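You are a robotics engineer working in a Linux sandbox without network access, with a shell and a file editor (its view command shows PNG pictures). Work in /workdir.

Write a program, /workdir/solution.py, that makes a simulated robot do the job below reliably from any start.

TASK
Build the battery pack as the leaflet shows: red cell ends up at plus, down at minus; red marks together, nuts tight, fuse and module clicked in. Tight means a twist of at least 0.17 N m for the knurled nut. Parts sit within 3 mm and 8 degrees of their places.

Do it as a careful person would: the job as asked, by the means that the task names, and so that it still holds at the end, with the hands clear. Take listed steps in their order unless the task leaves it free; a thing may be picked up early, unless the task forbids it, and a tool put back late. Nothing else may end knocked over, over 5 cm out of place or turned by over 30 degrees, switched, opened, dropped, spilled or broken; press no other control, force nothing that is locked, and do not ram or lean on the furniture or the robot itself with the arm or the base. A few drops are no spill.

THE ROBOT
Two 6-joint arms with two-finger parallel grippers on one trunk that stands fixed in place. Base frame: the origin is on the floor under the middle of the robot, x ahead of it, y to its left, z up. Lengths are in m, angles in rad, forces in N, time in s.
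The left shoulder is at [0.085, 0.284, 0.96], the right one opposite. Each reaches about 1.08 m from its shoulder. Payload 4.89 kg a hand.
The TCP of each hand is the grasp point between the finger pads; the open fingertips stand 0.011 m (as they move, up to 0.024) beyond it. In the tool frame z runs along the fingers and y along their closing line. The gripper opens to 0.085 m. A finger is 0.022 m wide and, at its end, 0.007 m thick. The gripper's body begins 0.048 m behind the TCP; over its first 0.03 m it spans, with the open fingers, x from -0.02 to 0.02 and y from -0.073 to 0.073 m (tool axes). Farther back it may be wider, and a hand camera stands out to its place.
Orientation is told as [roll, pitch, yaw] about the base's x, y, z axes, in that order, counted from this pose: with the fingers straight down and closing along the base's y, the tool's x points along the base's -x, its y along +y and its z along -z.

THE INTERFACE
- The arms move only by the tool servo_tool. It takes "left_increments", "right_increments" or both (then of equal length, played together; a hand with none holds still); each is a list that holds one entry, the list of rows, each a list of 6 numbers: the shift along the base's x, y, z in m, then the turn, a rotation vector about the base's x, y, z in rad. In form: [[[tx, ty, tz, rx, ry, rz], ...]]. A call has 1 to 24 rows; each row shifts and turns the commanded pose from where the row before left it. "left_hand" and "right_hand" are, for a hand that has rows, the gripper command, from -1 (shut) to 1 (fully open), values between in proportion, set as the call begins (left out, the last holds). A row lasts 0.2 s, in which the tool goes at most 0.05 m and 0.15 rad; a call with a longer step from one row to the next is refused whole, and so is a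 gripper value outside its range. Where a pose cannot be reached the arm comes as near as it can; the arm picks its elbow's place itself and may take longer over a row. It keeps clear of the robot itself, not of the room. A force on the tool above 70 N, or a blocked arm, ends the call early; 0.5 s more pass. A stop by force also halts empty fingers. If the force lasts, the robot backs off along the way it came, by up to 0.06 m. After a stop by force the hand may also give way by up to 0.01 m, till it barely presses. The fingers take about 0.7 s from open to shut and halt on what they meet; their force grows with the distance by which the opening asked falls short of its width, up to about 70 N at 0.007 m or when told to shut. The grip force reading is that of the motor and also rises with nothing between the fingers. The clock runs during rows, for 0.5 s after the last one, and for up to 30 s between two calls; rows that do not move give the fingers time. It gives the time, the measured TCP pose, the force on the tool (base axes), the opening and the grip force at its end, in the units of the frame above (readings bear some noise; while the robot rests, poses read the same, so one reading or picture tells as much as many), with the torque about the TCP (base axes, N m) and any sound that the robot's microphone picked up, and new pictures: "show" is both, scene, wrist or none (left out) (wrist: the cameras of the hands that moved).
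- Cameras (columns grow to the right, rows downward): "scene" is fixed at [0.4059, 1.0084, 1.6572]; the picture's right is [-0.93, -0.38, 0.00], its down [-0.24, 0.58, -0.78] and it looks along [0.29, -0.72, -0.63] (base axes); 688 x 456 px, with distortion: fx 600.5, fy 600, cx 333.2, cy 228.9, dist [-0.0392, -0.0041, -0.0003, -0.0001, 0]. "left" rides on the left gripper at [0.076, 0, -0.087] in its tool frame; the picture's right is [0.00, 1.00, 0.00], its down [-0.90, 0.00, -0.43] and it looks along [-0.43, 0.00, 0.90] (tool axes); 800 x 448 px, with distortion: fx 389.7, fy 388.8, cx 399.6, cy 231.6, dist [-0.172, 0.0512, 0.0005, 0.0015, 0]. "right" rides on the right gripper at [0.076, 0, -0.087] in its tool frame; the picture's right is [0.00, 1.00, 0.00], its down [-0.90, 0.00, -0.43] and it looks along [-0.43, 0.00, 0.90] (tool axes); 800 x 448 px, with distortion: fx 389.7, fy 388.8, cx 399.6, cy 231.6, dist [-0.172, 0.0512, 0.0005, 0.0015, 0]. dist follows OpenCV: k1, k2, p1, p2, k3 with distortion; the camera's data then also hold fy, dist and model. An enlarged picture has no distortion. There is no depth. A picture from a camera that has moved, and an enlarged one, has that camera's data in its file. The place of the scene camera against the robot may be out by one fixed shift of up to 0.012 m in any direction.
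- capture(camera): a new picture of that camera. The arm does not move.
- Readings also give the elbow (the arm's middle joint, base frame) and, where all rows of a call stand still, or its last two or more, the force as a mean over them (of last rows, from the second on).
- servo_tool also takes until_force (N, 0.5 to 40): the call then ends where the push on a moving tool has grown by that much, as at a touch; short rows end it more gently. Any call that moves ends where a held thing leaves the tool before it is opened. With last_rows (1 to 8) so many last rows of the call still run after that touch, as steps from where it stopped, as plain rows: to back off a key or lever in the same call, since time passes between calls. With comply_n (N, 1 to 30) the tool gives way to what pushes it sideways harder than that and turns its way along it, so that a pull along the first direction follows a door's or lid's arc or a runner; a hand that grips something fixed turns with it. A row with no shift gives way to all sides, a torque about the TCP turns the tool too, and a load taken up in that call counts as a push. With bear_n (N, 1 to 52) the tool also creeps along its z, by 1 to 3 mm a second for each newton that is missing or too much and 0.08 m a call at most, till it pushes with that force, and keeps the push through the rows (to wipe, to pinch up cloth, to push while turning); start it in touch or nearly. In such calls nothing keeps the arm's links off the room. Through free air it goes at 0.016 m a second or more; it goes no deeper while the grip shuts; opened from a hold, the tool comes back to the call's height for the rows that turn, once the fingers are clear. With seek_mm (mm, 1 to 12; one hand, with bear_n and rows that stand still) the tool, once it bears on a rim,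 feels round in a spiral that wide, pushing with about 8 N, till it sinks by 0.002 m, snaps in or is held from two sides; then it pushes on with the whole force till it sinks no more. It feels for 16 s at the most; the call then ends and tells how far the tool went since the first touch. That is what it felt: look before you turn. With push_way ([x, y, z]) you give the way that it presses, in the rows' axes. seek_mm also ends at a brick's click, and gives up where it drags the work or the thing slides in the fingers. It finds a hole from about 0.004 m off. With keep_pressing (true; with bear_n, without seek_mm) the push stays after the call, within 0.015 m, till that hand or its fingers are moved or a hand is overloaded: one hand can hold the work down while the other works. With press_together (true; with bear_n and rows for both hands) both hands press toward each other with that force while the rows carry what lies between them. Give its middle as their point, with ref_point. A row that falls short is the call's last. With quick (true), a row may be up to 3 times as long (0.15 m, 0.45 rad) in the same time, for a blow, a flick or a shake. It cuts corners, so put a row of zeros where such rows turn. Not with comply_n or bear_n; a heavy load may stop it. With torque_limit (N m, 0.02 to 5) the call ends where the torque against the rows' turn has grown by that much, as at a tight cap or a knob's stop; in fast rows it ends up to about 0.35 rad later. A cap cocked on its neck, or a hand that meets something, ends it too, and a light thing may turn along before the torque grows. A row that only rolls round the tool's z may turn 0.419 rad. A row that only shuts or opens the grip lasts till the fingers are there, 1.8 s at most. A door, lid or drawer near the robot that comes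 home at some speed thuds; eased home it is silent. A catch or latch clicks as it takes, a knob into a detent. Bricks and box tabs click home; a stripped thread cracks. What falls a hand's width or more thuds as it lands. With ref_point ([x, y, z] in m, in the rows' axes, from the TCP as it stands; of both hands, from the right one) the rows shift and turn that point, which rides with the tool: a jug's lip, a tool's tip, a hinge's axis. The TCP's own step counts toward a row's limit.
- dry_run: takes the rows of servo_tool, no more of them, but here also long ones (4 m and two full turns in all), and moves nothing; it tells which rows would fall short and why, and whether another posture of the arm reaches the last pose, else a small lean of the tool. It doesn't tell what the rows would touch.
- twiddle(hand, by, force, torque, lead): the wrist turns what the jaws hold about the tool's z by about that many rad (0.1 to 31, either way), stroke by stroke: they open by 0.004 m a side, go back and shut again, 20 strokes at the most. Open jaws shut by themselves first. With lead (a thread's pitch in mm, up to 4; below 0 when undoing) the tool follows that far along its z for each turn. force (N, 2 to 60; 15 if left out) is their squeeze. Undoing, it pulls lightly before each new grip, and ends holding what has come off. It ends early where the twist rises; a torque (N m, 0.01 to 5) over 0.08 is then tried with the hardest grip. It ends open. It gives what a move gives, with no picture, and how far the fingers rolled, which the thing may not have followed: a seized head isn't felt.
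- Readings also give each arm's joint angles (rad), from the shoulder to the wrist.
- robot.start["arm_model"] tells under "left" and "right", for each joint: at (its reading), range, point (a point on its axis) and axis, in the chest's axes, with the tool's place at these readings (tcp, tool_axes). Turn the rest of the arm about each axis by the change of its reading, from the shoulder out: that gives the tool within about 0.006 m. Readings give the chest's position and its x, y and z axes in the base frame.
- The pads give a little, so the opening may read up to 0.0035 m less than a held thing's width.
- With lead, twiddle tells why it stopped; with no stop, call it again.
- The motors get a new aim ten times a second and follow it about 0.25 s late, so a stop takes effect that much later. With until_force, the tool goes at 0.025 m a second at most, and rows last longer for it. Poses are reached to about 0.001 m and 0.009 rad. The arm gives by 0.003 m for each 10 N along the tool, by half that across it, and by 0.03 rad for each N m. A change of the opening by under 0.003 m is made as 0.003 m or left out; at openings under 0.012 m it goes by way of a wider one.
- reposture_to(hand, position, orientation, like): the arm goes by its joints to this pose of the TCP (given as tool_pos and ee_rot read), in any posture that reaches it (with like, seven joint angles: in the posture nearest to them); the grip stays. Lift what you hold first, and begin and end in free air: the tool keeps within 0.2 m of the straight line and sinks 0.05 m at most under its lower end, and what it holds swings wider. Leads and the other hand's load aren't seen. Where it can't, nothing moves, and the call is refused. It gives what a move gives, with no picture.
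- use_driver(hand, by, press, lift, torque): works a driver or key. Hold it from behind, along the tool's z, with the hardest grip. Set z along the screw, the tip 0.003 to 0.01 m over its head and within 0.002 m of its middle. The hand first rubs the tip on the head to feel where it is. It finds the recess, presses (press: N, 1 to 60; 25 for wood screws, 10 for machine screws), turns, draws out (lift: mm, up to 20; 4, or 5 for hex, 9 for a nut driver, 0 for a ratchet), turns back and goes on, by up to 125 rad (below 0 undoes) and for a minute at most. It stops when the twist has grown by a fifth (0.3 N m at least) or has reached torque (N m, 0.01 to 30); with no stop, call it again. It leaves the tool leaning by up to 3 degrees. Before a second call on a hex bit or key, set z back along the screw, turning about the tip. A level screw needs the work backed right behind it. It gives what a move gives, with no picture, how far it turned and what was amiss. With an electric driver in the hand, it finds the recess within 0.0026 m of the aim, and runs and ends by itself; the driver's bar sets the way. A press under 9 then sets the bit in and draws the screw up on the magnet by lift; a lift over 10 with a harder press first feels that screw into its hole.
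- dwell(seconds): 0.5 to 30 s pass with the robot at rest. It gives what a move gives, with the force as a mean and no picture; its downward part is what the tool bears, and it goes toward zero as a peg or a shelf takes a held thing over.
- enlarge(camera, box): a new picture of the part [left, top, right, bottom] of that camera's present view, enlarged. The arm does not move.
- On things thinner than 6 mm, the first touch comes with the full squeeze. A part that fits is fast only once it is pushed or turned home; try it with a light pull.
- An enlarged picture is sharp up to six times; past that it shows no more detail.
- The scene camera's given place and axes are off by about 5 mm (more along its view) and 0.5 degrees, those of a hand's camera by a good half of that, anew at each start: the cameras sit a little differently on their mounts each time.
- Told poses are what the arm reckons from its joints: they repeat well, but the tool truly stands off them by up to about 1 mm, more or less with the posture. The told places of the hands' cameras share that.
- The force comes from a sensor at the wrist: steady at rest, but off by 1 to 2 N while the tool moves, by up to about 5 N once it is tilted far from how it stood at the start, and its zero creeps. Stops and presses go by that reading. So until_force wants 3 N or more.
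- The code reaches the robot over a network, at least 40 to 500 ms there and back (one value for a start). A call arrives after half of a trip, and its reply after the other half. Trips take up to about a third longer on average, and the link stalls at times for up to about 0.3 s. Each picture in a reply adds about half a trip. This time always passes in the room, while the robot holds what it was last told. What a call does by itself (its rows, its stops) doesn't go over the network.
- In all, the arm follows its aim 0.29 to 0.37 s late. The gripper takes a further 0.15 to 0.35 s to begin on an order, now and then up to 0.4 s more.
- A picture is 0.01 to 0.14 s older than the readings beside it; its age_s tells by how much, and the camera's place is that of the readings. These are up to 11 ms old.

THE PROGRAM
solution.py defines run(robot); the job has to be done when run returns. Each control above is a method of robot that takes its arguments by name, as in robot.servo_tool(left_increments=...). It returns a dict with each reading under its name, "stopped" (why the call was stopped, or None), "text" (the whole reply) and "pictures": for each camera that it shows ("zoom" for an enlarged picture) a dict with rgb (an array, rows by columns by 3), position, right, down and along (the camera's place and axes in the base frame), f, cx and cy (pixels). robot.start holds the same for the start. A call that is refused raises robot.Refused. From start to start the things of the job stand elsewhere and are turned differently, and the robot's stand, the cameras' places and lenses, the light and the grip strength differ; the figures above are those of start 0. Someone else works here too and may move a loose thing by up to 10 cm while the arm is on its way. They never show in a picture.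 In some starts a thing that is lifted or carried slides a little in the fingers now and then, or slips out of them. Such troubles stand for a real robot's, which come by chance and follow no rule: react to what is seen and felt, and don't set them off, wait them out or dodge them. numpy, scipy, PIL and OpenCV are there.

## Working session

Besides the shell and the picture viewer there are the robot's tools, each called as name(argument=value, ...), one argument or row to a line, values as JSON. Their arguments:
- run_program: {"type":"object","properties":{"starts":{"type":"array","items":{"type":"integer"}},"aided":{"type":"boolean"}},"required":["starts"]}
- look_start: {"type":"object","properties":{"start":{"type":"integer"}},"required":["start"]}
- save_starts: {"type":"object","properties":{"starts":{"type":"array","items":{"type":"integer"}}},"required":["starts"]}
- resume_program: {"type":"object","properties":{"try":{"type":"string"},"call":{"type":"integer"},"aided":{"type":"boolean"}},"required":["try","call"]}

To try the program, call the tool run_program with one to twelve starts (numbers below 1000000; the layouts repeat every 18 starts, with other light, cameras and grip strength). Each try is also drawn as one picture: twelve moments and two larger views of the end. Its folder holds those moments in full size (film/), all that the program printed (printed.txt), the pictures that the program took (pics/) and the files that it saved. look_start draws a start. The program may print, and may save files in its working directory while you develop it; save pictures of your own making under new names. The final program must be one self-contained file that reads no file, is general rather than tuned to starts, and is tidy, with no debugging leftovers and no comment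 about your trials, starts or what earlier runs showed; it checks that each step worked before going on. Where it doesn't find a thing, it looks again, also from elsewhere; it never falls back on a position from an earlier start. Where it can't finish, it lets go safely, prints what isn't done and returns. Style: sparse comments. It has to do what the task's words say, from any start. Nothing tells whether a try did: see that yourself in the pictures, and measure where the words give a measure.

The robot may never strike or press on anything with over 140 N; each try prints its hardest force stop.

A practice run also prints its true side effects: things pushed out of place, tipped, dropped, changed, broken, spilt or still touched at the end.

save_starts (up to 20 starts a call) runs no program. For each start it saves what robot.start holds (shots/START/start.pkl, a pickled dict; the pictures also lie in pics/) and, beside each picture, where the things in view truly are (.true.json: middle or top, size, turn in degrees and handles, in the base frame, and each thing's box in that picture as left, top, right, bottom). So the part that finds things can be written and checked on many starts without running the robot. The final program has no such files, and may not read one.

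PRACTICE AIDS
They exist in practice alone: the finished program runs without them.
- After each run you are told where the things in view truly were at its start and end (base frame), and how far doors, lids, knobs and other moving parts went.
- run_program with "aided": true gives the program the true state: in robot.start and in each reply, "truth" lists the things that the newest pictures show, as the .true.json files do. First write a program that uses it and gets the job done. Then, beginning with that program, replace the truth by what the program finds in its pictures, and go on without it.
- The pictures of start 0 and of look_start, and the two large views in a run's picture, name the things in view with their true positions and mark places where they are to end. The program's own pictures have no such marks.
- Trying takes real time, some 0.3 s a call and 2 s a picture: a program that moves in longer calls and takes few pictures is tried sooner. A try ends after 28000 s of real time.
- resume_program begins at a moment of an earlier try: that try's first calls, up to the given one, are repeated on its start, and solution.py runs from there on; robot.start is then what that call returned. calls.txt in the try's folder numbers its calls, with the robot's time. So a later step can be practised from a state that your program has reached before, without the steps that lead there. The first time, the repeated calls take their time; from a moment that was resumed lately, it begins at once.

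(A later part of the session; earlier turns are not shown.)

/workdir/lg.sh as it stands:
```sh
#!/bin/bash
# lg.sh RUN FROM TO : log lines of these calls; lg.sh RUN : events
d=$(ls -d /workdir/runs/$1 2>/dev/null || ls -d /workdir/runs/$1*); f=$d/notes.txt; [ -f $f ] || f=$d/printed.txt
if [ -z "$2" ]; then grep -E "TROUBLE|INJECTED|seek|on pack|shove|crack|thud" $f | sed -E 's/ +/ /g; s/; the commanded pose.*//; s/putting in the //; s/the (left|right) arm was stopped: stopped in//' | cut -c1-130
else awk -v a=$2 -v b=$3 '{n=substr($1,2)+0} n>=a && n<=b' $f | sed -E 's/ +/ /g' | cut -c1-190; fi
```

```bash
cd /workdir && ./lg.sh 048_start161 700 830 | cut -c1-220
```

```text
[700 1710s] stroke [-0.3 0.4 -0.6] [ 0.9 -0.8 -0.5] [150. 130. -10.] 0.00 22.80 16.7 0.21 None
[704 1719s] again [ 0. -0.3 0.6] [ 0.6 0.1 -0.3] [ 10. 70. -10.]
[706 1730s] stroke [0. 0.2 0. ] [-0.1 2.5 -0.1] [130. 120. -30.] -10.00 22.80 16.7 -0.25 None
[707 1732s] closed 22.80 33.7 [ 0.4 2.7 -0.4]
[708 1735s] TROUBLE putting in the nut at y -68 the nut does not bite and is to be turned over
[715 1751s] board [ 1.1 -0.8 0. 0. 0. 0.5]
[715 1751s] pack 0.99 [ 1.1 -0.8 -0. -0. -0. 0.2]
[715 1751s] seated 0.14 [-0. -0. 3.9 0. -0.1 -0. ]
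[717 1757s] board [ 0.8 -0.7 0. 0. 0. -0.8]
[717 1757s] pack 1.00 [ 0.8 -0.7 -0. -0. -0. -0.4]
[717 1757s] seated 0.06 [-0. 0. 6.2 -0.6 -0.3 0. ]
[720 1768s] board [ 0.9 -0.8 0. 0. 0. -0.3]
[720 1768s] pack 0.98 [ 0.9 -0.8 -0.1 -0. -0. -0.1]
[720 1768s] seated 0.12 [-0. 0. -1.3 -0.3 -0.1 0. ]
[722 1775s] board [ 1.1 -0.6 0. 0. 0. 1.2]
[722 1775s] pack 0.99 [ 1.2 -0.6 0. -0. -0. 0.4]
[722 1775s] seated 0.08 [ 0. 0. 5.3 -0.1 0. -0. ]
[744 1812s] spot nut 0.75 0.6509,-0.2414,0.7553/1/-0
[744 1812s] survey ((fuse 0.6297,-0.1587,0.7544/90/153) (module 0.6873,-0.1037,0.7554/90/109) (nut 0.6509,-0.2414,0.7553/179/-0))
[744 1812s] plan nut at y -68 0.6509,-0.2414,0.7562/180/0 19.07 ((right 45 37 0.00) (right 45 37 0.00)) 0.6502,-0.3800,0.7615/90/150
[746 1826s] confirm nut 0.77 [ 0.3 0.3 0. -1. -1.1 0. ]
[749 1833s] closed 15.20 0.1 [ 0.1 -3.1 -0.5]
[749 1833s] TROUBLE putting in the nut at y -68 the fingers missed the nut
[753 1841s] board [0. 0. 0. 0. 0. 0.]
[753 1841s] pack 0.31 [ 2.8 -0.3 0. 0. 0. -0.2]
[753 1841s] seated 0.10 [ 0. -0. 11.6 -0. 0. 0. ]
[755 1846s] board [0. 0. 0. 0. 0. 0.]
[755 1846s] pack 0.32 [ 2.7 -1.3 0. -0. 0. -0.4]
[755 1846s] seated 0.16 [-0. 0. 1.9 0.1 -0.1 -0. ]
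[758 1856s] board [ 2.4 0.3 0. 0. 0. -13.1]
[758 1856s] pack 0.38 [ 2.4 -0.1 -0. 0. 0. -0.7]
[758 1856s] seated 0.10 [ 0. 0. 7.2 -0.1 0. 0. ]
[760 1864s] board [0. 0. 0. 0. 0. 0.]
[760 1864s] pack 0.33 [ 3.4 -1.8 0. -0. 0. -0.1]
[760 1864s] seated 0.19 [-0. 0. -1.4 0.1 0.1 0. ]
[782 1901s] spot nut 0.79 0.7202,-0.2183,0.7553/2/0
[782 1901s] survey ((fuse 0.6297,-0.1587,0.7544/90/153) (module 0.6875,-0.1037,0.7561/90/110) (nut 0.7202,-0.2183,0.7553/178/0))
[782 1901s] plan nut at y -68 0.7202,-0.2183,0.7563/180/0 19.07 ((right 45 37 0.00) (right 45 37 0.00)) 0.6502,-0.3800,0.7615/90/150
[784 1915s] confirm nut 0.72 [-0.7 -0.1 0.1 1. 2.1 0.1]
[787 1924s] closed 22.30 25.3 [ 0.1 -3.3 -1. ]
[790 1930s] regard 0.87 [-1.2 0. -0. -0.1 0.5 0. ]
[792 1936s] set down [ 0.4 0.5 -0.8 2.5 0.3 -0. ]
[795 1940s] confirm nut 0.74 [ 0.1 -0. -0. 1.6 2.7 2.3]
[795 1940s] plan nut at y -68 0.6507,-0.3795,0.7615/90/150 9.77 ((right 45 37 0.00) (right 45 37 0.00)) 0.6502,-0.3800,0.7560/0/0
[797 1950s] confirm nut 0.77 [ 0.5 0.2 0.1 -1.3 -2.7 -3.6]
[799 1956s] touched [ 0.1 -0.2 6.4 2.7 -1.9 -5.6] [ 0.5 -3. -0.3]
[799 1956s] TROUBLE putting in the nut at y -68 the fingers met something on the way to the nut
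[803 1963s] board [0. 0. 0. 0. 0. 0.]
[803 1963s] pack 0.32 [ 3.2 -0.6 0. 0. 0. -0.1]
[803 1963s] seated 0.14 [-0. -0. 8. 0.2 -0.3 0. ]
[805 1969s] board [ 2.6 0. 0. 0. 0. -1.3]
[805 1969s] pack 0.46 [ 2.6 0.1 0. 0. 0. -0. ]
[805 1969s] seated 0.05 [-0. 0. 3.3 -0.4 -0.1 -0. ]
[808 1980s] board [ 2.4 -0.5 0. 0. 0. -10.5]
[808 1980s] pack 0.48 [ 2.4 -1. 0. -0. -0. -1.2]
[808 1980s] seated 0.15 [-0. -0. 2.1 0.3 -0.2 -0. ]
[810 1987s] board [0. 0. 0. 0. 0. 0.]
[810 1987s] pack 0.22 [ 3. 0.2 0.1 0. -0. -0. ]
[810 1987s] seated 0.12 [-0. 0. 3.6 -0.1 -0. 0. ]
```

```bash
cd /workdir && cat src/10_geometry.py src/20_parts.py src/25_holds.py
```

```text
"""Builds the battery pack: cells, sleeves, spacer, guards, contact plate, nuts, fuse and module."""
import copy
import functools
import itertools
from collections import Counter, namedtuple

import cv2
import numpy as np
from scipy import ndimage
from scipy.spatial import ConvexHull, cKDTree
from scipy.spatial.transform import Rotation

MM = 0.001
X, Y, Z = np.eye(3)
HANDS = ('left', 'right')


# ---------------------------------------------------------------- poses (4 x 4 matrices)

def unit(v):
    return v / np.linalg.norm(v)


def shift(x=0.0, y=0.0, z=0.0):
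    T = np.eye(4)
    T[:3, 3] = x, y, z
    return T


def turn(axis, degrees):
    T = np.eye(4)
    T[:3, :3] = Rotation.from_rotvec(np.radians(degrees) * np.asarray(axis, float)).as_matrix()
    return T


def frame(origin, x, z):
    T = np.eye(4)
    T[:3, 2] = unit(z)
    T[:3, 1] = unit(np.cross(z, x))
    T[:3, 0] = np.cross(T[:3, 1], T[:3, 2])
    T[:3, 3] = origin
    return T


def inverse(T):
    out = np.eye(4)
    out[:3, :3] = T[:3, :3].T
    out[:3, 3] = -T[:3, :3].T @ T[:3, 3]
    return out


def apply(T, points):
    return points @ T[:3, :3].T + T[:3, 3]


def raised(pose, height):
    return shift(z=height) @ pose


def nudge(T, step):
    """T shifted by step[:3] and turned about its own origin by step[3:], both in the outer axes."""
    out = T.copy()
    out[:3, :3] = Rotation.from_rotvec(step[3:]).as_matrix() @ T[:3, :3]
    out[:3, 3] += step[:3]
    return out


def between(A, B):
    return np.r_[B[:3, 3] - A[:3, 3], Rotation.from_matrix(B[:3, :3] @ A[:3, :3].T).as_rotvec()]


def distance(A, B):
    return np.linalg.norm(A[:3, 3] - B[:3, 3])


def angle(a, b):
    return np.degrees(np.arccos(np.clip(unit(a) @ unit(b), -1, 1)))


# ---------------------------------------------------------------- shapes (sizes in mm)

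class Piece:
    """A convex solid, or a flat marking that shows from the side it faces. A solid hides nothing within its slack."""

    def __init__(self, points, colour=None, facing=None, slack=0.5):
        self.points = np.asarray(points, float) * MM
        self.colour, self.facing, self.slack, self.planes = colour, facing, slack * MM, None
        self.centre = self.points.mean(0)
        self.radius = np.linalg.norm(self.points - self.centre, axis=1).max()
        if facing is None:
            self.planes = np.unique(ConvexHull(self.points).equations.round(6), axis=0)

    def moved(self, pose):
        return Piece(apply(pose, self.points) / MM, self.colour, None if self.facing is None else pose[:3, :3] @ self.facing, self.slack / MM)

    def gap(self, points):
        return (points @ self.planes[:, :3].T + self.planes[:, 3]).max(-1)

    def hides(self, eye, points):
        start = self.planes[:, :3] @ eye + self.planes[:, 3] + self.slack
        end = points @ self.planes[:, :3].T + self.planes[:, 3] + self.slack
        with np.errstate(divide='ignore', invalid='ignore'):
            cut = start / (start - end)
        enter = np.where((start > 0) & (end <= 0), cut, 0).max(1)
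        leave = np.where((start <= 0) & (end > 0), cut, 1).min(1)
        return (enter < leave) & ~((start > 0) & (end > 0)).any(1)


def box(x, y, z, colour=None, bevel=0.0, slack=0.5):
    corners = np.array(list(itertools.product(x, y, z)), float)
    inward = np.sign(corners.mean(0) - corners) * bevel
    return Piece(np.vstack([corners + inward * keep for keep in 1 - np.eye(3)]), colour, slack=slack)


def circle(x, y, radius, z, sides=28):
    a = np.arange(sides) * 2 * np.pi / sides
    return np.c_[x + radius * np.cos(a), y + radius * np.sin(a), np.full(sides, z)]


def rod(x, y, radius, z, colour=None, bevel=0.0, sides=28):
    rings = [(radius - bevel, z[0]), (radius, z[0] + bevel), (radius, z[1] - bevel), (radius - bevel, z[1])]
    return Piece(np.vstack([circle(x, y, r, h, sides) for r, h in dict.fromkeys(rings)]), colour)


def disc(x, y, radius, z, colour, facing=Z):
    return Piece(circle(x, y, radius, z), colour, facing)


def patch(x, y, z, colour):
    return Piece([(a, b, z) for a in x for b in y], colour, Z)


def around(middle, half):
    return middle - half, middle + half


# ---------------------------------------------------------------- the kit (mm; the holder's top middle is the pack's origin)

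MAT, TABLE = -28, -38
BOARD = (-179, 200), (-380, 380)
BENCH = (-195, 215), (-520, 560)
ROWS, COLUMNS, STUDS, SLOTS = (22, -22), (39, 13, -13, -39), (68, -68), (40, -40)
PLUS_COLUMNS = 39, -13


def surface(pieces, spacing=3 * MM):
    points = []
    for piece in pieces:
        if piece.planes is None:
            continue
        low, high = piece.points.min(0), piece.points.max(0)
        grid = np.stack(np.meshgrid(*[np.linspace(a, b, int((b - a) / spacing) + 2) for a, b in zip(low, high)]), -1).reshape(-1, 3)
        gap = piece.gap(grid)
        grid, gap = grid[np.abs(gap) < spacing * 0.6], gap[np.abs(gap) < spacing * 0.6]
        normal = piece.planes[(grid @ piece.planes[:, :3].T + piece.planes[:, 3]).argmax(1), :3]
        points.append(grid - normal * gap[:, None])
    return np.vstack(points)


class Part:
    """pieces: its model. rests: how it may be found lying. settings: how it may be set down.
    probes: (colour, points) to find it by. twins: the turns that leave it the same; lookalikes: those that nearly do."""

    def __init__(self, name, pieces, rests=(), settings=(), probes=(), twins=(np.eye(4),), round_=False, lookalikes=()):
        self.name, self.pieces, self.rests, self.settings = name, pieces, rests, settings
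        self.twins, self.round, self.lookalikes = list(twins), round_, lookalikes
        self.probes = [(colour, np.array(points, float) * MM) for colour, points in probes]
        self.cloud = surface(pieces)
        self.radius = np.linalg.norm(self.cloud, axis=1).max()


def grid_of(x, y, z):
    return list(itertools.product(x, y, z))


def rest(height, tilt=0):
    return shift(z=height * MM) @ turn(Y, tilt)


def leaning(half, slopes, about=np.eye(4)):
    """The rests of a sheet with one edge on the ground."""
    return [rest(half * np.sin(np.radians(slope)) + 1.5, 90 - slope) @ about for slope in slopes]


def bored(radius, half, bore):
    ends = [(half, Z), (-half, -Z)]
    return [rod(0, 0, radius, (-half, half), 'any', 0.65)] + [disc(0, 0, r, z, 'any', way) for z, way in ends for r in (radius - 0.65, bore)]


def holder_pieces():
    pieces = [box((-47, 47), (-82, 82), (MAT, 0)), patch((-47, 47), (-82, 82), 0, 'any'), patch((-38, -22), (61, 79), 0, 'red')]
    pieces += [rod(0, y, 3, (0, 60), sides=12) for y in STUDS]
    pieces += [patch(around(x, 1.75), (-50.2, 50.2), 0, 'dark') for x in SLOTS]
    pieces += [disc(x, y, 12, 0, 'dark') for x in ROWS for y in COLUMNS]
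    pieces += [patch((-1.8, 1.8), around(y, 7.6), 0, 'light') for y in COLUMNS]
    return pieces + [patch(x, around(y, 1.8), 0, 'light') for y in PLUS_COLUMNS for x in ((-7.6, -1.8), (1.8, 7.6))]


def fitting_pieces():
    pieces = [rod(x, y, 15.8, (MAT, MAT + 12), sides=12) for x in (-70, -130) for y in (155, 210, 265, 320)]
    for y in (155, 215, 270, 320):
        pieces += [rod(-5, y, 7.8, (MAT, MAT + 4), sides=12), rod(-5, y, 2.4, (MAT, MAT + 14), sides=6)]
    pieces += [box((-136, -114), around(y, half), (MAT, MAT + 14)) for y, half in ((40, 20), (-40, 22))]
    pieces += [box((-38, 38), around(y, 4.5), (MAT, MAT + 10)) for y in (87, -87)]
    pieces += [box(around(x, 4.5), (-64, 64), (MAT, MAT + 10)) for x in (52, -52)]
    pieces += [box(x, around(y, 2), (MAT, MAT + 8)) for x in ((-35, 45), (-152, -72)) for y in (-205, -255)]
    return pieces + [box((73, 87), around(y + d, 6), (MAT, MAT + 14)) for y in (-165, -295) for d in (-33, 33)]


def plate_pieces():
    pieces = [box((-47, 47), (-82, 82), (0, 5), 'green'), box((-14.2, 14.2), (-38, 38), (5, 20)),
              patch((-14.2, 14.2), (-38, 38), 20, 'any'), box((25, 41), (-75, -57), (5, 12.5), 'yellow', 1.5),
              patch((-40, -24), (59, 77), 5, 'red'), patch((-1.6, 1.6), around(21, 10.15), 20, 'dark'),
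              patch((-2.55, 2.55), around(-19, 12.15), 20, 'dark')]
    return pieces + [patch(around(x, 8.1), around(y, 21.1), 5, 'orange') for x in (28, -28) for y in (26, -26)]


def spacer_pieces():
    pieces = [box((-37.1, 37.1), (-56.1, 56.1), (0, 6.1), 'blue', slack=1.6), box((-6, 6), (-35, 35), (5, 18), None, 1.4),
              patch((-4.6, 4.6), (-33.6, 33.6), 18, 'any')]
    for side in (1, -1):
        pieces += [box((-13.1, 13.1), (side * 56, side * 80.1), (0, 6.1), 'blue'), box((-13, 13), (side * 54, side * 58), (-0.7, 6.8)),
                   rod(0, side * 68, 7.4, (6, 19), 'any', 1), disc(0, side * 68, 3.4, 18.7, 'dark')]
    return pieces + [disc(x, y, 11.25, 4.8, 'any') for x in ROWS for y in COLUMNS]


def guard_pieces():
    """The sheet, and its corners as lines of their own: edge-on, nothing else tells where it ends."""
    corners = [box((-1, 1), around(y, 0.02), around(z, 0.02), 'any') for y in (50, -50) for z in (34.2, -34.2)]
    return [box((-1.5, 1.5), (-50, 50), (-35, 35), 'yellow'), *corners]


def blade(thick, wide):
    return Piece([(x, side * y, z) for x in (-thick, thick) for side in (1, -1) for y, z in ((wide, 0), (wide, -10.5), (wide - 1.5, -12))], 'any')


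HALF_TURN = np.eye(4), turn(Z, 180)
ROUND = [turn(Z, a) for a in range(0, 360, 15)]
ROUND_AND_OVER = ROUND + [T @ turn(X, 180) for T in ROUND]

FITTINGS = Part('fittings', fitting_pieces())
HOLDER = Part('holder', holder_pieces(), [rest(-MAT)], (),
              [('red', grid_of((-34, -26), (65, 75), [0])), ('dark', grid_of((-34, 0, 34), (-75, -58, 56), [0])),
               ('light', grid_of([0], COLUMNS, [0]))])
CELL = Part('cell', [rod(0, 0, 10.85, (25.5, 34), 'red', 0.8), rod(0, 0, 10.7, (-26.4, 25.5), 'green'), rod(0, 0, 10.7, (-34.8, -26.4), 'any', 0.8),
                     rod(0, 0, 4, (34, 35)), disc(0, 0, 4, 35.1, 'light'), disc(0, 0, 7.8, -35.2, 'light', -Z)],
            [rest(35), rest(10.5, 90), rest(35, 180)], [rest(35), rest(10.5, 90), rest(35, 180)],
            [('cell', grid_of([0], [0], (20, 8, -8, -20))), ('red', circle(0, 0, 6.5, 32, 6))], ROUND, True)
SLEEVE = Part('sleeve', bored(7.5, 13, 4.3), [rest(13), rest(7.5, 90)], [rest(13), rest(7.5, 90)], (), ROUND_AND_OVER, True)
NUT = Part('nut', bored(11.5, 6, 4.1), [rest(6), rest(11.5, 90), rest(10, 22), rest(10, 42)], [rest(6), rest(11.5, 90), rest(6, 180)], (), ROUND, True)
SPACER = Part('spacer', spacer_pieces(), [rest(6)], [rest(0)],
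              [('blue', grid_of([0], (-76, -50, -25, 0, 25, 50, 76), [6]) + grid_of((-32, 32), (-52, -26, 0, 26, 52), [6])),
               ('not blue', grid_of((-22, 22), (-68, -39, -13, 13, 39, 68), [6]))], HALF_TURN)
GUARD = Part('guard', guard_pieces(), [rest(38), rest(1.5, 90), *leaning(35, (15, 30, 45, 60, 75)), *leaning(50, (15, 30), turn(X, 90))],
             [rest(1.5, 90)],
             [('yellow', grid_of([0], (-45, -15, 15, 45), (-15, 8, 31))),
              ('not yellow', grid_of([0], (-56, 56), (-15, 8, 31)) + grid_of([0], (-30, 0, 30), (-42, 42)))],
             [A @ B for A in HALF_TURN for B in (np.eye(4), turn(X, 180))])
PLATE = Part('plate', plate_pieces(), [rest(7)], [rest(0)],
             [('green', grid_of((-42, -12, 12), (-76, -54), [5]) + grid_of((-12, 12, 42), (54, 76), [5]) + grid_of((-42, 42), (-25, 0, 25), [5])),
              ('orange', grid_of((-30, 30), (-42, -12, 12, 42), [5])), ('red', grid_of((-35, -29), (64, 72), [5]))])
FUSE = Part('fuse', [box((-5, 5), (-14.5, 14.5), (0, 21), 'orange', 1.8), blade(1.5, 10)], [rest(5, 90)], [rest(5, 90)],
            [('orange', grid_of([0], (-11.5, 11.5), (3, 10.5, 18))), ('pale', grid_of([0], (-6, 0, 6), (-5, -9))),
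             ('not orange', grid_of([0], (-20, 20), (4, 17)) + grid_of([0], (-9, 9), (-6, 26)))],
            lookalikes=[shift(z=21 * MM) @ turn(X, 180)])
MODULE = Part('module', [box((-6, 6), (-17, 17), (8, 32), 'purple', 1.8), box((-6, 6), (-15, 15), (0, 8), 'any', 1), blade(2, 12)],
              [rest(6, 90)], [rest(6, 90)],
              [('purple', grid_of([0], (-14, 14), (11, 20, 29))), ('pale', grid_of([0], (-8, 0, 8), (2, -8))),
               ('not purple', grid_of([0], (-23, 23), (12, 28)) + grid_of([0], (-10, 10), (1, 38)))],
              lookalikes=[shift(z=40 * MM) @ turn(X, 180)])
PLAIN, PLUGS = (SLEEVE, NUT), (FUSE, MODULE)


# ---------------------------------------------------------------- the gripper

OPEN = 85


def fingertip(opening):
    return 0.0243 - 0.0572 * (1 - np.sqrt(1 - ((opening / 2 - 0.005) / 0.0572) ** 2))


def gripper_boxes(opening, shut_to=None):
    """Boxes (low and high corners, tool frame) round the hand while its opening goes to shut_to."""
    wide, narrow = opening / MM / 2, (opening if shut_to is None else shut_to) / MM / 2
    tip, back = fingertip(2 * narrow * MM) / MM, fingertip(opening) / MM
    finger = [(11, narrow, wide + 7, back - 38, tip), (8, narrow + 7, wide + 13, back - 38, tip - 5),
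              (19.5, narrow, wide + 14, back - 52, tip - 38), (14, narrow + 13, wide + 31, back - 56, tip - 37),
              (19.5, 0.75 * narrow, max(wide + 32, 50), back - 70, tip - 54)]
    boxes = [((-x, min(s * a, s * b), z0), (x, max(s * a, s * b), z1)) for x, a, b, z0, z1 in finger for s in (1, -1)]
    boxes += [((-20, -64 - wide / 4, -100), (20, 64 + wide / 4, -48)), ((-38, -38, -170), (38, 38, -98)),
              ((-58, -17, -121), (-30, 17, -83)), ((30, -15, -126), (100, 15, -80))]
    return np.array(boxes) * MM


def hand_pieces(opening):
    return [box(*(corners / MM + [[-0.7], [0.7]]).T) for corners in gripper_boxes(opening)]


def finger_pieces(opening):
    return hand_pieces(opening)[:10]


def finger_strips(opening):
    """The grey flanks of the fingertips, which face the hand's camera."""
    half, tip = opening / MM / 2, fingertip(opening) / MM
    return [Piece(grid_of([10.8], (side * (half + 1.8), side * (half + 6.95)), (tip - 35.4, tip - 1.3)), 'light', X) for side in (1, -1)]


@functools.cache
def hand_cloud(opening, shut_to):
    boxes = gripper_boxes(opening * MM, shut_to * MM)
    points = [surface([box(*(corners / MM).T)], 4 * MM) for corners in boxes]
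    return np.vstack(points).astype(np.float32)


class Hold:
    """A way to hold a part: the tool's pose in its frame, leaning about the closing line."""

    def __init__(self, width, lean, x, z, cost=0.0, over=False, about=np.eye(4), passing=False):
        self.width, self.lean, self.passing = width, lean, passing
        self.cost = cost + (lean / 60) ** 2 * (not passing)
        self.pose = (about @ shift(x * MM, 0, z * MM) @ turn(Y, 180 - lean) @ turn(Z, 180 * over)
                     @ shift(z=-fingertip(width * MM)))


def leaning_holds(width, leans, low, half=np.inf, cost=0.0, about=np.eye(4)):
    """Holds whose pads reach down to low along the part's axis, and less than half past that axis."""
    holds = []
    for lean in leans:
        sin, cos = np.sin(np.radians(lean)), np.cos(np.radians(lean))
        x = 6 * sin if lean < 40 else min(6 * sin, half - 1.3 - 11 * cos)
        holds += [Hold(width, lean, x, low + 11 * abs(sin), cost, over, about) for over in (False, True)]
    return holds


def side_holds(width, x, heights, cost=1.0, passing=False):
    return [Hold(width, 90, x, z, cost + abs(z) / 50, over, passing=passing) for z in heights for over in (False, True)]


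def blade_holds(width, half, middle):
    holds = side_holds(width, half - 1.3, [middle - 3])
    for lean, over in itertools.product((30, 45, 60), (False, True)):
        sin, cos = np.sin(np.radians(lean)), np.cos(np.radians(lean))
        holds.append(Hold(width, lean, half - 1.1 - 11 * cos, middle + (lean - 45) / 5 - 11 * sin, 0, over))
    return holds


def edge_holds(corners, cost, passing=False):
    """A lying guard's edges are bevelled: only the corner of a leaning pad gets low enough to bite."""
    holds = []
    for corner, lean, over in itertools.product(corners, (30, 45), (False, True)):
        sin, cos = np.sin(np.radians(lean)), np.cos(np.radians(lean))
        holds.append(Hold(70, lean, corner + 11 * cos, 11 * sin - 1.8, cost, over, turn(Y, 90) @ ACROSS, passing))
    return holds


def spare_holds(width, depths, middle, offsets, about=np.eye(4), leans=(90, 65, 115, 45, 135)):
    """Shallow, slanting or off-centre holds on a lying part: good enough to get it out of a tight spot."""
    holds = []
    for lean, (rank, x), offset, over in itertools.product(leans, enumerate(depths), offsets, (False, True)):
        cos = np.cos(np.radians(lean))
        cost = 6 + 3 * rank + abs(offset) / 3 + 2 * abs(cos) - (lean / 60) ** 2
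        holds += [Hold(width, lean, x - 11 * abs(cos), middle + offset - 12 * cos, cost, over, about)] if not rank or lean == 90 else []
    return holds


def endways(middle):
    return shift(z=middle * MM) @ turn(X, 90)


def mirrored(hold):
    other = copy.copy(hold)
    other.pose = FLIPPED @ hold.pose
    return other


def either_end(holds):
    return holds + [mirrored(hold) for hold in holds]


ACROSS, FLIPPED = turn(Z, 90), turn(X, 180)
LEANS = 0, 15, 30, 45, 60
HOLDS = {
    CELL: either_end(leaning_holds(21, LEANS, 15, 10.5)) + side_holds(21, 6, [0], passing=True) + side_holds(21, 6, [-23, 23]),
    SLEEVE: leaning_holds(15, LEANS[:2], -2, 7.5) + leaning_holds(15, LEANS[2:], -7, 7.5) + side_holds(15, 5, [0]),
    NUT: either_end(leaning_holds(23, [0], -3.5) + leaning_holds(23, LEANS[1:], -4.8, 11.5)) + side_holds(23, 6, [0]),
    SPACER: leaning_holds(74, LEANS[:3], -3, about=ACROSS) + leaning_holds(12, LEANS[:4], 8, cost=1, about=ACROSS),
    GUARD: (leaning_holds(3, LEANS[:4], 22, about=ACROSS) + leaning_holds(3, [45], 22, cost=0.6, about=ACROSS @ shift(x=-15 * MM))
            + edge_holds([-34], 1, True)),
    PLATE: leaning_holds(28.4, (0, 15, -15, 30, -30, 45, -45), 7, about=ACROSS),
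    FUSE: blade_holds(29, 5, 13),
    MODULE: blade_holds(34, 6, 27),
}
SPARE_HOLDS = {
    CELL: spare_holds(21, (7, 3), 0, (0, -15, 15, -30, 30)) + spare_holds(70, (7, 3), 0, [0], endways(0), [90]),
    SLEEVE: (spare_holds(15, (6, 3), 0, (0, 7, 14)) + spare_holds(26, (6, 2), 0, (0, -7, 7), endways(0), [90])
             + [Hold(15, 0, x, z, 6 + abs(x) / 3) for x in (0, -6, 6) for z in (-2, 4)]),
    NUT: (spare_holds(23, (8, 3), 0, (0, -6, 6, -10, 10)) + spare_holds(12, (6, -3), 0, (0, -8, 8), endways(0), [90])
          + either_end([Hold(23, 0, x, z, 6 + abs(x) / 3 + z) for x in (0, -6, 6) for z in (-3.5, 0)])),
    SPACER: [],
    GUARD: edge_holds((-44, -22, -10, 2, 14, 26, 38), 7),
    PLATE: [],
    FUSE: spare_holds(29, (3.7, 0.2), 10.5, (0, -6, 6, -12, 12)) + spare_holds(33, [3.7], 0, (0, -6, 6, -12, 12), endways(4.5)),
    MODULE: spare_holds(34, (4.7, 0.5), 20, (0, -7, 7, -14, 14)) + spare_holds(44, [4.7], 0, (0, -7, 7, -14, 14), endways(10)),
}
```

```bash
cd /workdir && cat src/50_bench.py src/40_arm.py
```

```text
# ---------------------------------------------------------------- the bench: what lies where

PACK_GUESS = shift(0.82, 0, 0.778)
KIT = {PLATE: 1, SPACER: 1, GUARD: 2, CELL: 8, FUSE: 1, MODULE: 1, SLEEVE: 2, NUT: 2}
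AREA = np.array(BENCH[0]) * MM, np.array(BENCH[1]) * MM, 2 * MM
SURVEY_SHIFTS = (0, 0), (0.03, 0.06), (-0.03, -0.05)


class Thing:
    def __init__(self, part, pose):
        self.part, self.pose = part, pose

    @property
    def flat(self):
        return self.part is GUARD and abs(self.pose[2, 0]) > 0.78

    @property
    def bottom(self):
        return apply(self.pose, self.part.cloud)[:, 2].min()

    @property
    def as_gripped(self):
        """A guard that lies aslant is gripped as if it lay level at its lowest edge."""
        if not self.flat:
            return self.pose
        normal = Z * np.sign(self.pose[2, 0])
        return frame(np.r_[self.pose[:2, 3], self.bottom + 1.5 * MM], normal, np.cross(normal, self.pose[:3, 1]))


def levelled(pose):
    return frame(pose[:3, 3], pose[:3, 0], Z)


class Bench:
    def __init__(self, robot):
        self.link = Link(robot)
        self.arms = [Arm(self.link, name) for name in HANDS]
        self.pack, self.plus_columns = PACK_GUESS, ()
        self.loose, self.built, self.surveyed, self.sweeps = [], [], False, 0

    def fixed(self):
        return [(HOLDER.pieces, self.pack), (FITTINGS.pieces, self.pack)] + [(part.pieces, self.pack @ pose) for part, pose in self.built]

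    def things(self, without=None):
        held = [without] + [arm.held for arm in self.arms]
        return self.fixed() + [(thing.part.pieces, thing.pose) for thing in self.loose if thing not in held]

    def terrain(self, without=None):
        return Terrain(self.pack, self.things(without) + [(UNSEEN, self.pack)] * (not self.surveyed))

    def other(self, arm):
        return self.arms[arm is self.arms[0]]

    def park(self, arm):
        spot = pointing((0.48, 0.46 * arm.side, 1.03))
        if distance(arm.pose, spot) > 0.02:
            arm.travel(arm.route(spot, self.terrain(), self.other(arm)))

    def go(self, arm, target):
        other, terrain, target = self.other(arm), self.terrain(), arm.within_reach(target, np.inf, 2)
        crowded = arm.side * (target[1, 3] - other.pose[1, 3]) < 0.22 or distance(arm.pose, other.pose) < 0.2
        poses = None if crowded else arm.route(target, terrain, other, 0.06)
        if poses is None:
            self.park(other)
            poses = arm.route(target, terrain, other)
        arm.travel(poses)

    def look_from(self, arm, position, yaw=0, lean=0):
        self.park(self.other(arm))
        self.go(arm, arm.within_reach(pointing(position, yaw, lean)))
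        return arm.look()

    def find_holder(self):
        views = []
        for x, y in ((0.66, 0.05), (0.66, -0.2), (0.66, 0.3), (0.54, 0.05), (0.76, -0.1), (0.76, 0.2)):
            views.append(self.look_from(self.arms[y < 0], (x, y, 1.05)))
            found = recognise(HOLDER, Survey.over(views, self.pack, (-0.3, 0.3), (-0.5, 0.5), 2 * MM), 1)
            if found:
                self.pack = levelled(found[0][1])
                return
        raise Trouble('the holder was not found')

    def calibrate(self, arm):
        """Learns from pictures of the holder how the hand's camera sits and where this arm reckons the holder."""
        side, middle = arm.side, self.pack[:3, 3]
        stands = [((-0.05, 0.08 * side, 0.145), 0, 0), ((0, 0, 0.125), 0, 0), ((0, 0.05 * side, 0.145), -90 * side, 0),
                  ((0, 0.02 * side, 0.125), -150 * side, 0), ((-0.08, 0.08 * side, 0.125), -45 * side, 30),
                  ((-0.06, 0.04 * side, 0.125), 150 * side, -35)]
        views = []
        for offset, yaw, lean in stands + [(np.add(offset, (-0.02, 0.01, 0.03)), yaw / 2, lean) for offset, yaw, lean in stands]:
            views.append(self.look_from(arm, middle + offset, yaw, lean))
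            if len(views) % len(stands) == 0:
                correction, pose, quality = best_calibration(views, self.pack, arm.opening * MM)
                note('calibrated', arm.name, between(np.eye(4), correction) / MM, between(self.pack, pose) / MM, quality)
                if quality > 0.5:
                    break
        else:
            raise Trouble(f'the {arm.name} camera does not make out the holder')
        arm.correction = correction
        if arm is self.arms[0]:
            self.pack = levelled(pose)
            for view in views:
                view.pose = view.told @ correction
            self.plus_columns = plus_marks(self.pack, views)
        offset = self.pack[:3, 3] - pose[:3, 3]
        arm.bias, arm.aim = arm.bias + offset, shift(*offset) @ arm.aim

    def close_ups(self, point, radius, count, without=None):
        """Enlarged pictures of a spot, from different sides."""
        terrain, others = self.terrain(), nearby(self.things(without), point)
        near = point + radius * np.array(grid_of((-0.5, 0.5), (-0.5, 0.5), (-0.2, 0.3)))
        stands = []
        for arm, yaw, lean in itertools.product(self.arms, range(-180, 180, 30), (0, -25, 15)):
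            tool = arm.facing(point, yaw, lean, 0.21)
            tool = raised(tool, max(terrain.rise(apply(tool, hand_cloud(OPEN, OPEN)), WIDE) + HEADROOM, 0))
            eye = (tool @ arm.mount)[:3, 3]
            unseen = 1 - in_sight(eye, near, others).mean()
            away = distance(arm.pose, tool) + np.linalg.norm(between(arm.pose, tool)[3:]) / 6
            stands.append([arm.solve(tool)[1] + 6 * unseen + away + abs(lean) / 50, arm, tool, unit(eye - point)])
        for _ in range(count):
            cost, arm, tool, way = min(stands, key=lambda stand: stand[0])
            if not np.isfinite(cost):
                break
            self.go(arm, tool)
            yield arm.look_at(point + radius * BALL)
            for stand in stands:
                stand[0] += max(40 - angle(way, stand[3]), 0) / 8 + 2 * (stand[1] is not arm)

    def side_view(self, arm):
        """A picture of the held part over the pack along the fingers' closing line, by the other hand. None if that cannot get there."""
        helper, terrain, hand = self.other(arm), self.terrain(), (hand_pieces(arm.opening * MM), arm.pose)
        points = apply(arm.pose @ arm.grasp, arm.held.part.cloud)
        stands = []
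        for yaw, lean, reach in itertools.product(range(-135, 136, 15), (10, 25), (0.3, 0.36)):
            tool = helper.facing((points.mean(0) + self.pack[:3, 3]) / 2, yaw, lean, reach)
            eye = (tool @ helper.mount)[:3, 3]
            worth = in_sight(eye, points[::3], [hand, *self.fixed()]).mean() * abs(unit(eye - points.mean(0)) @ arm.pose[:3, 1])
            stands.append((helper.solve(tool)[1] - 10 * worth + 5 * reach, tool))
        for cost, tool in sorted(stands, key=lambda stand: stand[0]):
            poses = helper.route(tool, terrain, arm, 0.03) if np.isfinite(cost) else None
            if poses is not None:
                helper.travel(poses)
                view = helper.look_at(np.vstack([points, apply(self.pack, HOLDER.cloud)]))
                view.blockers.append(hand)
                note('side view', show(tool), cost)
                self.park(helper)
                return view

    def lying(self, part):
        return [thing for thing in self.loose if thing.part is part]

    def missing(self, part):
        return KIT[part] - sum(built is part for built, _ in self.built) - len(self.lying(part))

    def find_coloured(self, views):
        survey = Survey.over(views, self.pack, *AREA)
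        for part in KIT:
            if part.probes and self.missing(part):
                self.loose += [Thing(part, pose) for _, pose in recognise(part, survey, self.missing(part), self.things())]

    def find_plain(self, views):
        """Finds the sleeves and nuts; a closer look settles those that are doubtful or do not lie flat."""
        def open_spot(ground):
            return (any(self.missing(part) for part in PLAIN)
                    and all(np.linalg.norm((thing.pose[:3, 3] - ground)[:2]) > 0.014 for thing in self.loose))

        doubtful = []
        for _, ground in Survey.over(views, self.pack, *AREA, self.things()).oddities(10):
            if open_spot(ground):
                others = nearby(self.things(), ground)
                quality, part, pose = identify(ground, best_views(views, ground + 0.01 * Z, 3, others), others)
                note('spot', part.name, round(quality, 2), show(pose))
                if quality > 0.56 and abs(pose[2, 2]) > 0.99 and self.missing(part):
                    self.loose.append(Thing(part, pose))
                elif quality > 0.3:
                    doubtful.append((quality, ground))
        for _, ground in sorted(doubtful, key=lambda entry: -entry[0])[:5]:
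            if open_spot(ground):
                quality, part, pose = identify(ground, list(self.close_ups(ground + 0.008 * Z, 0.03, 2)), nearby(self.things(), ground))
                note('close', part.name, round(quality, 2), show(pose))
                if quality > 0.55 and self.missing(part):
                    self.loose.append(Thing(part, pose))

    def find_on_pack(self, part):
        """Looks for a part that may have fallen onto the pack."""
        views, known = list(self.close_ups(self.pack[:3, 3] + 0.04 * Z, 0.1, 3)), self.things()
        survey = Survey.over(views, self.pack, (-0.054, 0.055), (-0.09, 0.091), 2 * MM)
        survey.ground[..., 2] = ndimage.median_filter(Terrain(self.pack, self.fixed()).height(survey.ground, TIGHT), 9)
        if part.probes:
            found = recognise(part, survey, 1, known)
        else:
            spots = survey.ground[4::9, 4::9].reshape(-1, 3)
            found = [identify(spot, best_views(views, spot + 0.01 * Z, 2, known), known, [part])[::2] for spot in spots]
        worth, pose = max([entry for entry in found if not is_known(part, entry[1], known)], key=lambda entry: entry[0], default=(0, None))
        note('on pack', part.name, worth, pose is not None and show(pose))
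        if worth > 0.55:
            self.loose.append(Thing(part, pose))

    def keep_faces(self, nuts):
        """A nut's two faces look alike, so those found anew keep the face they were known to lie on."""
        for earlier in nuts:
            nut = min(self.lying(NUT), key=lambda nut: distance(nut.pose, earlier.pose), default=earlier)
            if distance(nut.pose, earlier.pose) < 0.12 and angle(nut.pose[:3, 2], earlier.pose[:3, 2]) > 135:
                nut.pose = nut.pose @ FLIPPED

    def survey(self, known=(), lost=None):
        """Looks over the whole bench and finds the loose parts anew; from other stands too while any is missing."""
        self.surveyed, views, nuts = False, [], self.lying(NUT)
        for _ in range(2):
            dx, dy = SURVEY_SHIFTS[self.sweeps % len(SURVEY_SHIFTS)]
            self.sweeps += 1
            for k, y in enumerate((0.4, 0.22, 0.04, -0.14, -0.32)):
                for x in (-0.02, -0.13)[::(-1) ** k]:
                    views.append(self.look_from(self.arms[y < 0], self.pack[:3, 3] + (x + dx, y + dy, 0.22)))
            self.loose = list(known)
            self.find_coloured(views)
            self.find_plain(views)
            if lost and self.missing(lost):
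                self.find_on_pack(lost)
            self.keep_faces(nuts)
            note('survey', [(thing.part.name, show(thing.pose)) for thing in self.loose])
            if not any(self.missing(part) for part in KIT):
                break
        self.surveyed = True

    def confirm(self, thing, view):
        """Measures a thing again. False if it is no longer there. Where glare hides its colour, its outline must tell."""
        part, others = thing.part, nearby(self.things(thing), thing.pose[:3, 3])
        worth, pose = search(part, thing.pose, [view], [0], others)
        note('confirm', part.name, round(worth, 2), between(thing.pose, pose) / MM)
        there = worth > (0.45 if part.probes else 0.35) or fit(part.pieces, pose, [view], [0.5] * 6, MM, others=others)[1] > 0.65
        if not there or angle(pose[:3, 2], thing.pose[:3, 2]) > 30:
            return False
        thing.pose = pose
        return True


# ---------------------------------------------------------------- the arms

class Trouble(Exception):
    pass


class Link:
    """The robot and its newest readings."""

    def __init__(self, robot):
        self.robot, self.reading = robot, dict(robot.start)

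    def call(self, control, **arguments):
        try:
            reply = getattr(self.robot, control)(**arguments)
        except self.robot.Refused as refusal:
            raise Trouble(f'{control} was refused: {refusal}')
        self.reading.update(reply)
        return reply


class Arm(Linkage):
    def __init__(self, link, name):
        super().__init__(name)
        self.link = link
        self.correction = np.eye(4)
        self.lens = View(link.reading['pictures'][name])
        self.mount = inverse(self.pose) @ self.lens.told
        self.aim = self.pose
        self.held = self.hold = self.grasp = None
        self.mishaps = Counter()

    def read(self, key):
        return np.array(self.link.reading[f'{self.name}_{key}'])

    @property
    def pose(self):
        pose = shift(*self.read('tool_pos') + self.bias)
        pose[:3, :3] = Rotation.from_euler('xyz', self.read('ee_rot')).as_matrix()
        return pose @ turn(Y, 180)

    @property
    def joints(self):
        return np.delete(self.read('joint angles'), 2)

    @property
    def opening(self):
        return float(self.read('gripper_width')) / MM

    def play(self, poses, opening=None, **options):
        """Steers the commanded pose through these poses. Gives the reason if that was stopped."""
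        if opening is not None:
            options[f'{self.name}_hand'] = float(np.clip(opening / 42.5 - 1, -1, 1))
        for first in range(0, len(poses), 24):
            stretch = [self.aim, *poses[first:first + 24]]
            rows = [between(a, b).round(6).tolist() for a, b in zip(stretch, stretch[1:])]
            stopped = self.link.call('servo_tool', **{f'{self.name}_increments': [rows]}, **options)['stopped']
            # Readings scatter round the commanded pose, so they only nudge its estimate.
            miss = between(stretch[-1], self.pose)
            self.aim = self.pose if stopped or np.linalg.norm(miss[:3]) > 1.5 * MM else nudge(stretch[-1], 0.3 * miss)
            if stopped:
                return stopped

    def follow(self, poses, opening=None):
        stopped = self.play([*poses, poses[-1]], opening)
        if stopped:
            raise Trouble(f'the {self.name} arm was stopped: {stopped}')
        if distance(self.pose, poses[-1]) > 0.01:
            note('short', show(poses[0]), show(poses[-1]), show(self.pose), len(poses), self.joints, self.solve(poses[-1]), self.link.reading['text'][:600])
            raise Trouble(f'the {self.name} arm fell short')

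    def stretch(self, target, step):
        way = between(self.aim, target)
        count = int(max(np.linalg.norm(way[:3]) / step, np.linalg.norm(way[3:]) / (3 * step))) + 1
        return [nudge(self.aim, way * k / count) for k in range(1, count + 1)]

    def line(self, target, step=0.03, opening=None):
        self.follow(self.stretch(target, step), opening)

    def settle(self, target):
        """The arm ignores very small steps, so it takes up the last bit with a hop."""
        for _ in range(3):
            miss = between(self.pose, target)
            if np.linalg.norm(miss[:2]) < 0.3 * MM and np.linalg.norm(miss[3:]) < 0.006:
                break
            self.aim = self.pose
            self.follow([*self.stretch(raised(target, 3 * MM), 0.02), target])

    def feel(self, target, force=4.0, step=0.005):
        """Goes straight toward the target. True if it touched something on the way."""
        return bool(self.play(self.stretch(target, step), until_force=force))

    def set_opening(self, width):
        self.play([self.aim], width)

    def bear(self, force, rows, **options):
        reply = self.link.call('servo_tool', **{f'{self.name}_increments': [[[0.0] * 6] * rows]}, bear_n=force, push_way=[0, 0, -1], **options)
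        note('  bear', force, between(self.aim, self.pose) / MM, self.read('force'), reply.get('heard'), str(reply['stopped'])[30:90])
        self.aim = self.pose
        return reply.get('heard')

    def push(self, force, rows=2, **options):
        """Bears down with this force and eases off again. Gives the lowest pose and what was heard."""
        heard, loaded = self.bear(force, rows, **options), self.pose
        for _ in range(3):
            if self.read('force')[2] < 8:
                break
            self.bear(4, rows, comply_n=2)
        return min(loaded, self.pose, key=lambda pose: pose[2, 3]), heard

    def roll_left(self, pose, way):
        """How many degrees the wrist can still roll from this pose, about the tool's z (way 1) or against it (way -1)."""
        return np.degrees(ROLL_END + way * self.side * self.solve(pose)[0][5])

    def roll(self, way, opening=None, step=23, pivot=np.eye(4), **options):
        """Sets the fingers, then rolls the wrist as far as it goes."""
        degrees = way * self.roll_left(self.aim, way)
        angles = np.linspace(0, degrees, int(abs(degrees) / step) + 2)
        return self.play([self.aim @ pivot @ turn(Z, a) @ inverse(pivot) for a in angles], opening, **options)

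    def sweep(self, start, end):
        """Joint angles from start to end, close enough for one row each."""
        count = 1
        while True:
            joints = np.linspace(start, end, count + 1)
            poses = self.chain(joints)[0]
            steps = np.array([between(a, b) for a, b in zip(poses, poses[1:])])
            excess = max(np.linalg.norm(steps[:, :3], axis=1).max() / 0.046, np.linalg.norm(steps[:, 3:], axis=1).max() / 0.138)
            if excess <= 1:
                return joints[1:]
            count = max(count + 1, int(count * excess))

    def cloud(self):
        opening = max(round(self.opening), 0)
        if self.held is None:
            return hand_cloud(OPEN, min(opening, OPEN))[::3]
        return np.vstack([hand_cloud(opening, opening)[::3], apply(self.grasp, self.held.part.cloud)])

    def route(self, target, terrain, other, berth=0.015):
        """Poses that lead to the target over everything on the bench and clear of the other arm, if there are any."""
        goal, strain = self.solve(target)
        if not np.isfinite(strain):
            raise Trouble(f'a pose is out of the {self.name} arm\'s reach')
        own = self.cloud()
        theirs = cKDTree(np.vstack([apply(other.pose, other.cloud()), skin(other.chain(other.joints)[1])]))

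        def room(joints):
            pose, balls = self.chain(joints)
            points = np.vstack([apply(pose, own), skin(balls)])
            return min(-terrain.rise(points, WIDE), theirs.query(points[::4], distance_upper_bound=berth + 0.02)[0].min() - berth)

        needed = min(0.008, room(self.joints) - 0.002, max(room(goal) - 0.002, 0))
        for height, back in ((0, 0), (0.03, 0), (0.06, 0), (0.1, 0), (0.15, 0), (0.06, 0.12), (0.15, 0.2)):
            aside = shift(-back, self.side * back, height)
            stops = [self.solve(self.within_reach(aside @ pose))[0] for pose in (self.pose, target) if height]
            stops = [self.joints, *stops, goal]
            path = np.vstack([self.sweep(a, b) for a, b in zip(stops, stops[1:])])
            halves = (path + np.vstack([stops[0], path[:-1]])) / 2
            if all(room(joints) >= needed for joints in np.vstack([path, halves])):
                return self.chain(path)[0]

    def travel(self, poses):
        if poses is None:
            raise Trouble(f'there is no free way for the {self.name} arm')
        self.follow(poses, OPEN if self.held is None else None)

    def facing(self, point, yaw, lean, reach):
        """The tool's pose from which its camera looks at a point from this far."""
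        tool = pointing(point, yaw, lean)
        camera = tool @ self.mount
        return shift(*point - camera[:3, 3] - reach * camera[:3, 2]) @ tool

    def view(self, picture):
        picture = dict(picture, position=np.array(picture['position']) + self.bias)
        return View(picture, self.correction, [(finger_pieces(self.opening * MM), self.pose)])

    def look(self):
        return self.view(self.link.call('capture', camera=self.name)['pictures'][self.name])

    def look_at(self, points):
        """An enlarged picture that takes in these points."""
        pixels = np.clip(self.lens.project(points, self.pose @ self.mount @ self.correction), 0, self.lens.size)
        low, high = pixels.min(0), pixels.max(0)
        half = self.lens.size / 2 * np.clip(((high - low + 30) / self.lens.size).max(), 1 / 6, 1)
        middle = np.clip((low + high) / 2, half, self.lens.size - half)
        area = np.r_[middle - half, middle + half].astype(int).tolist()
        return self.view(self.link.call('enlarge', camera=self.name, box=area)['pictures']['zoom'])
```

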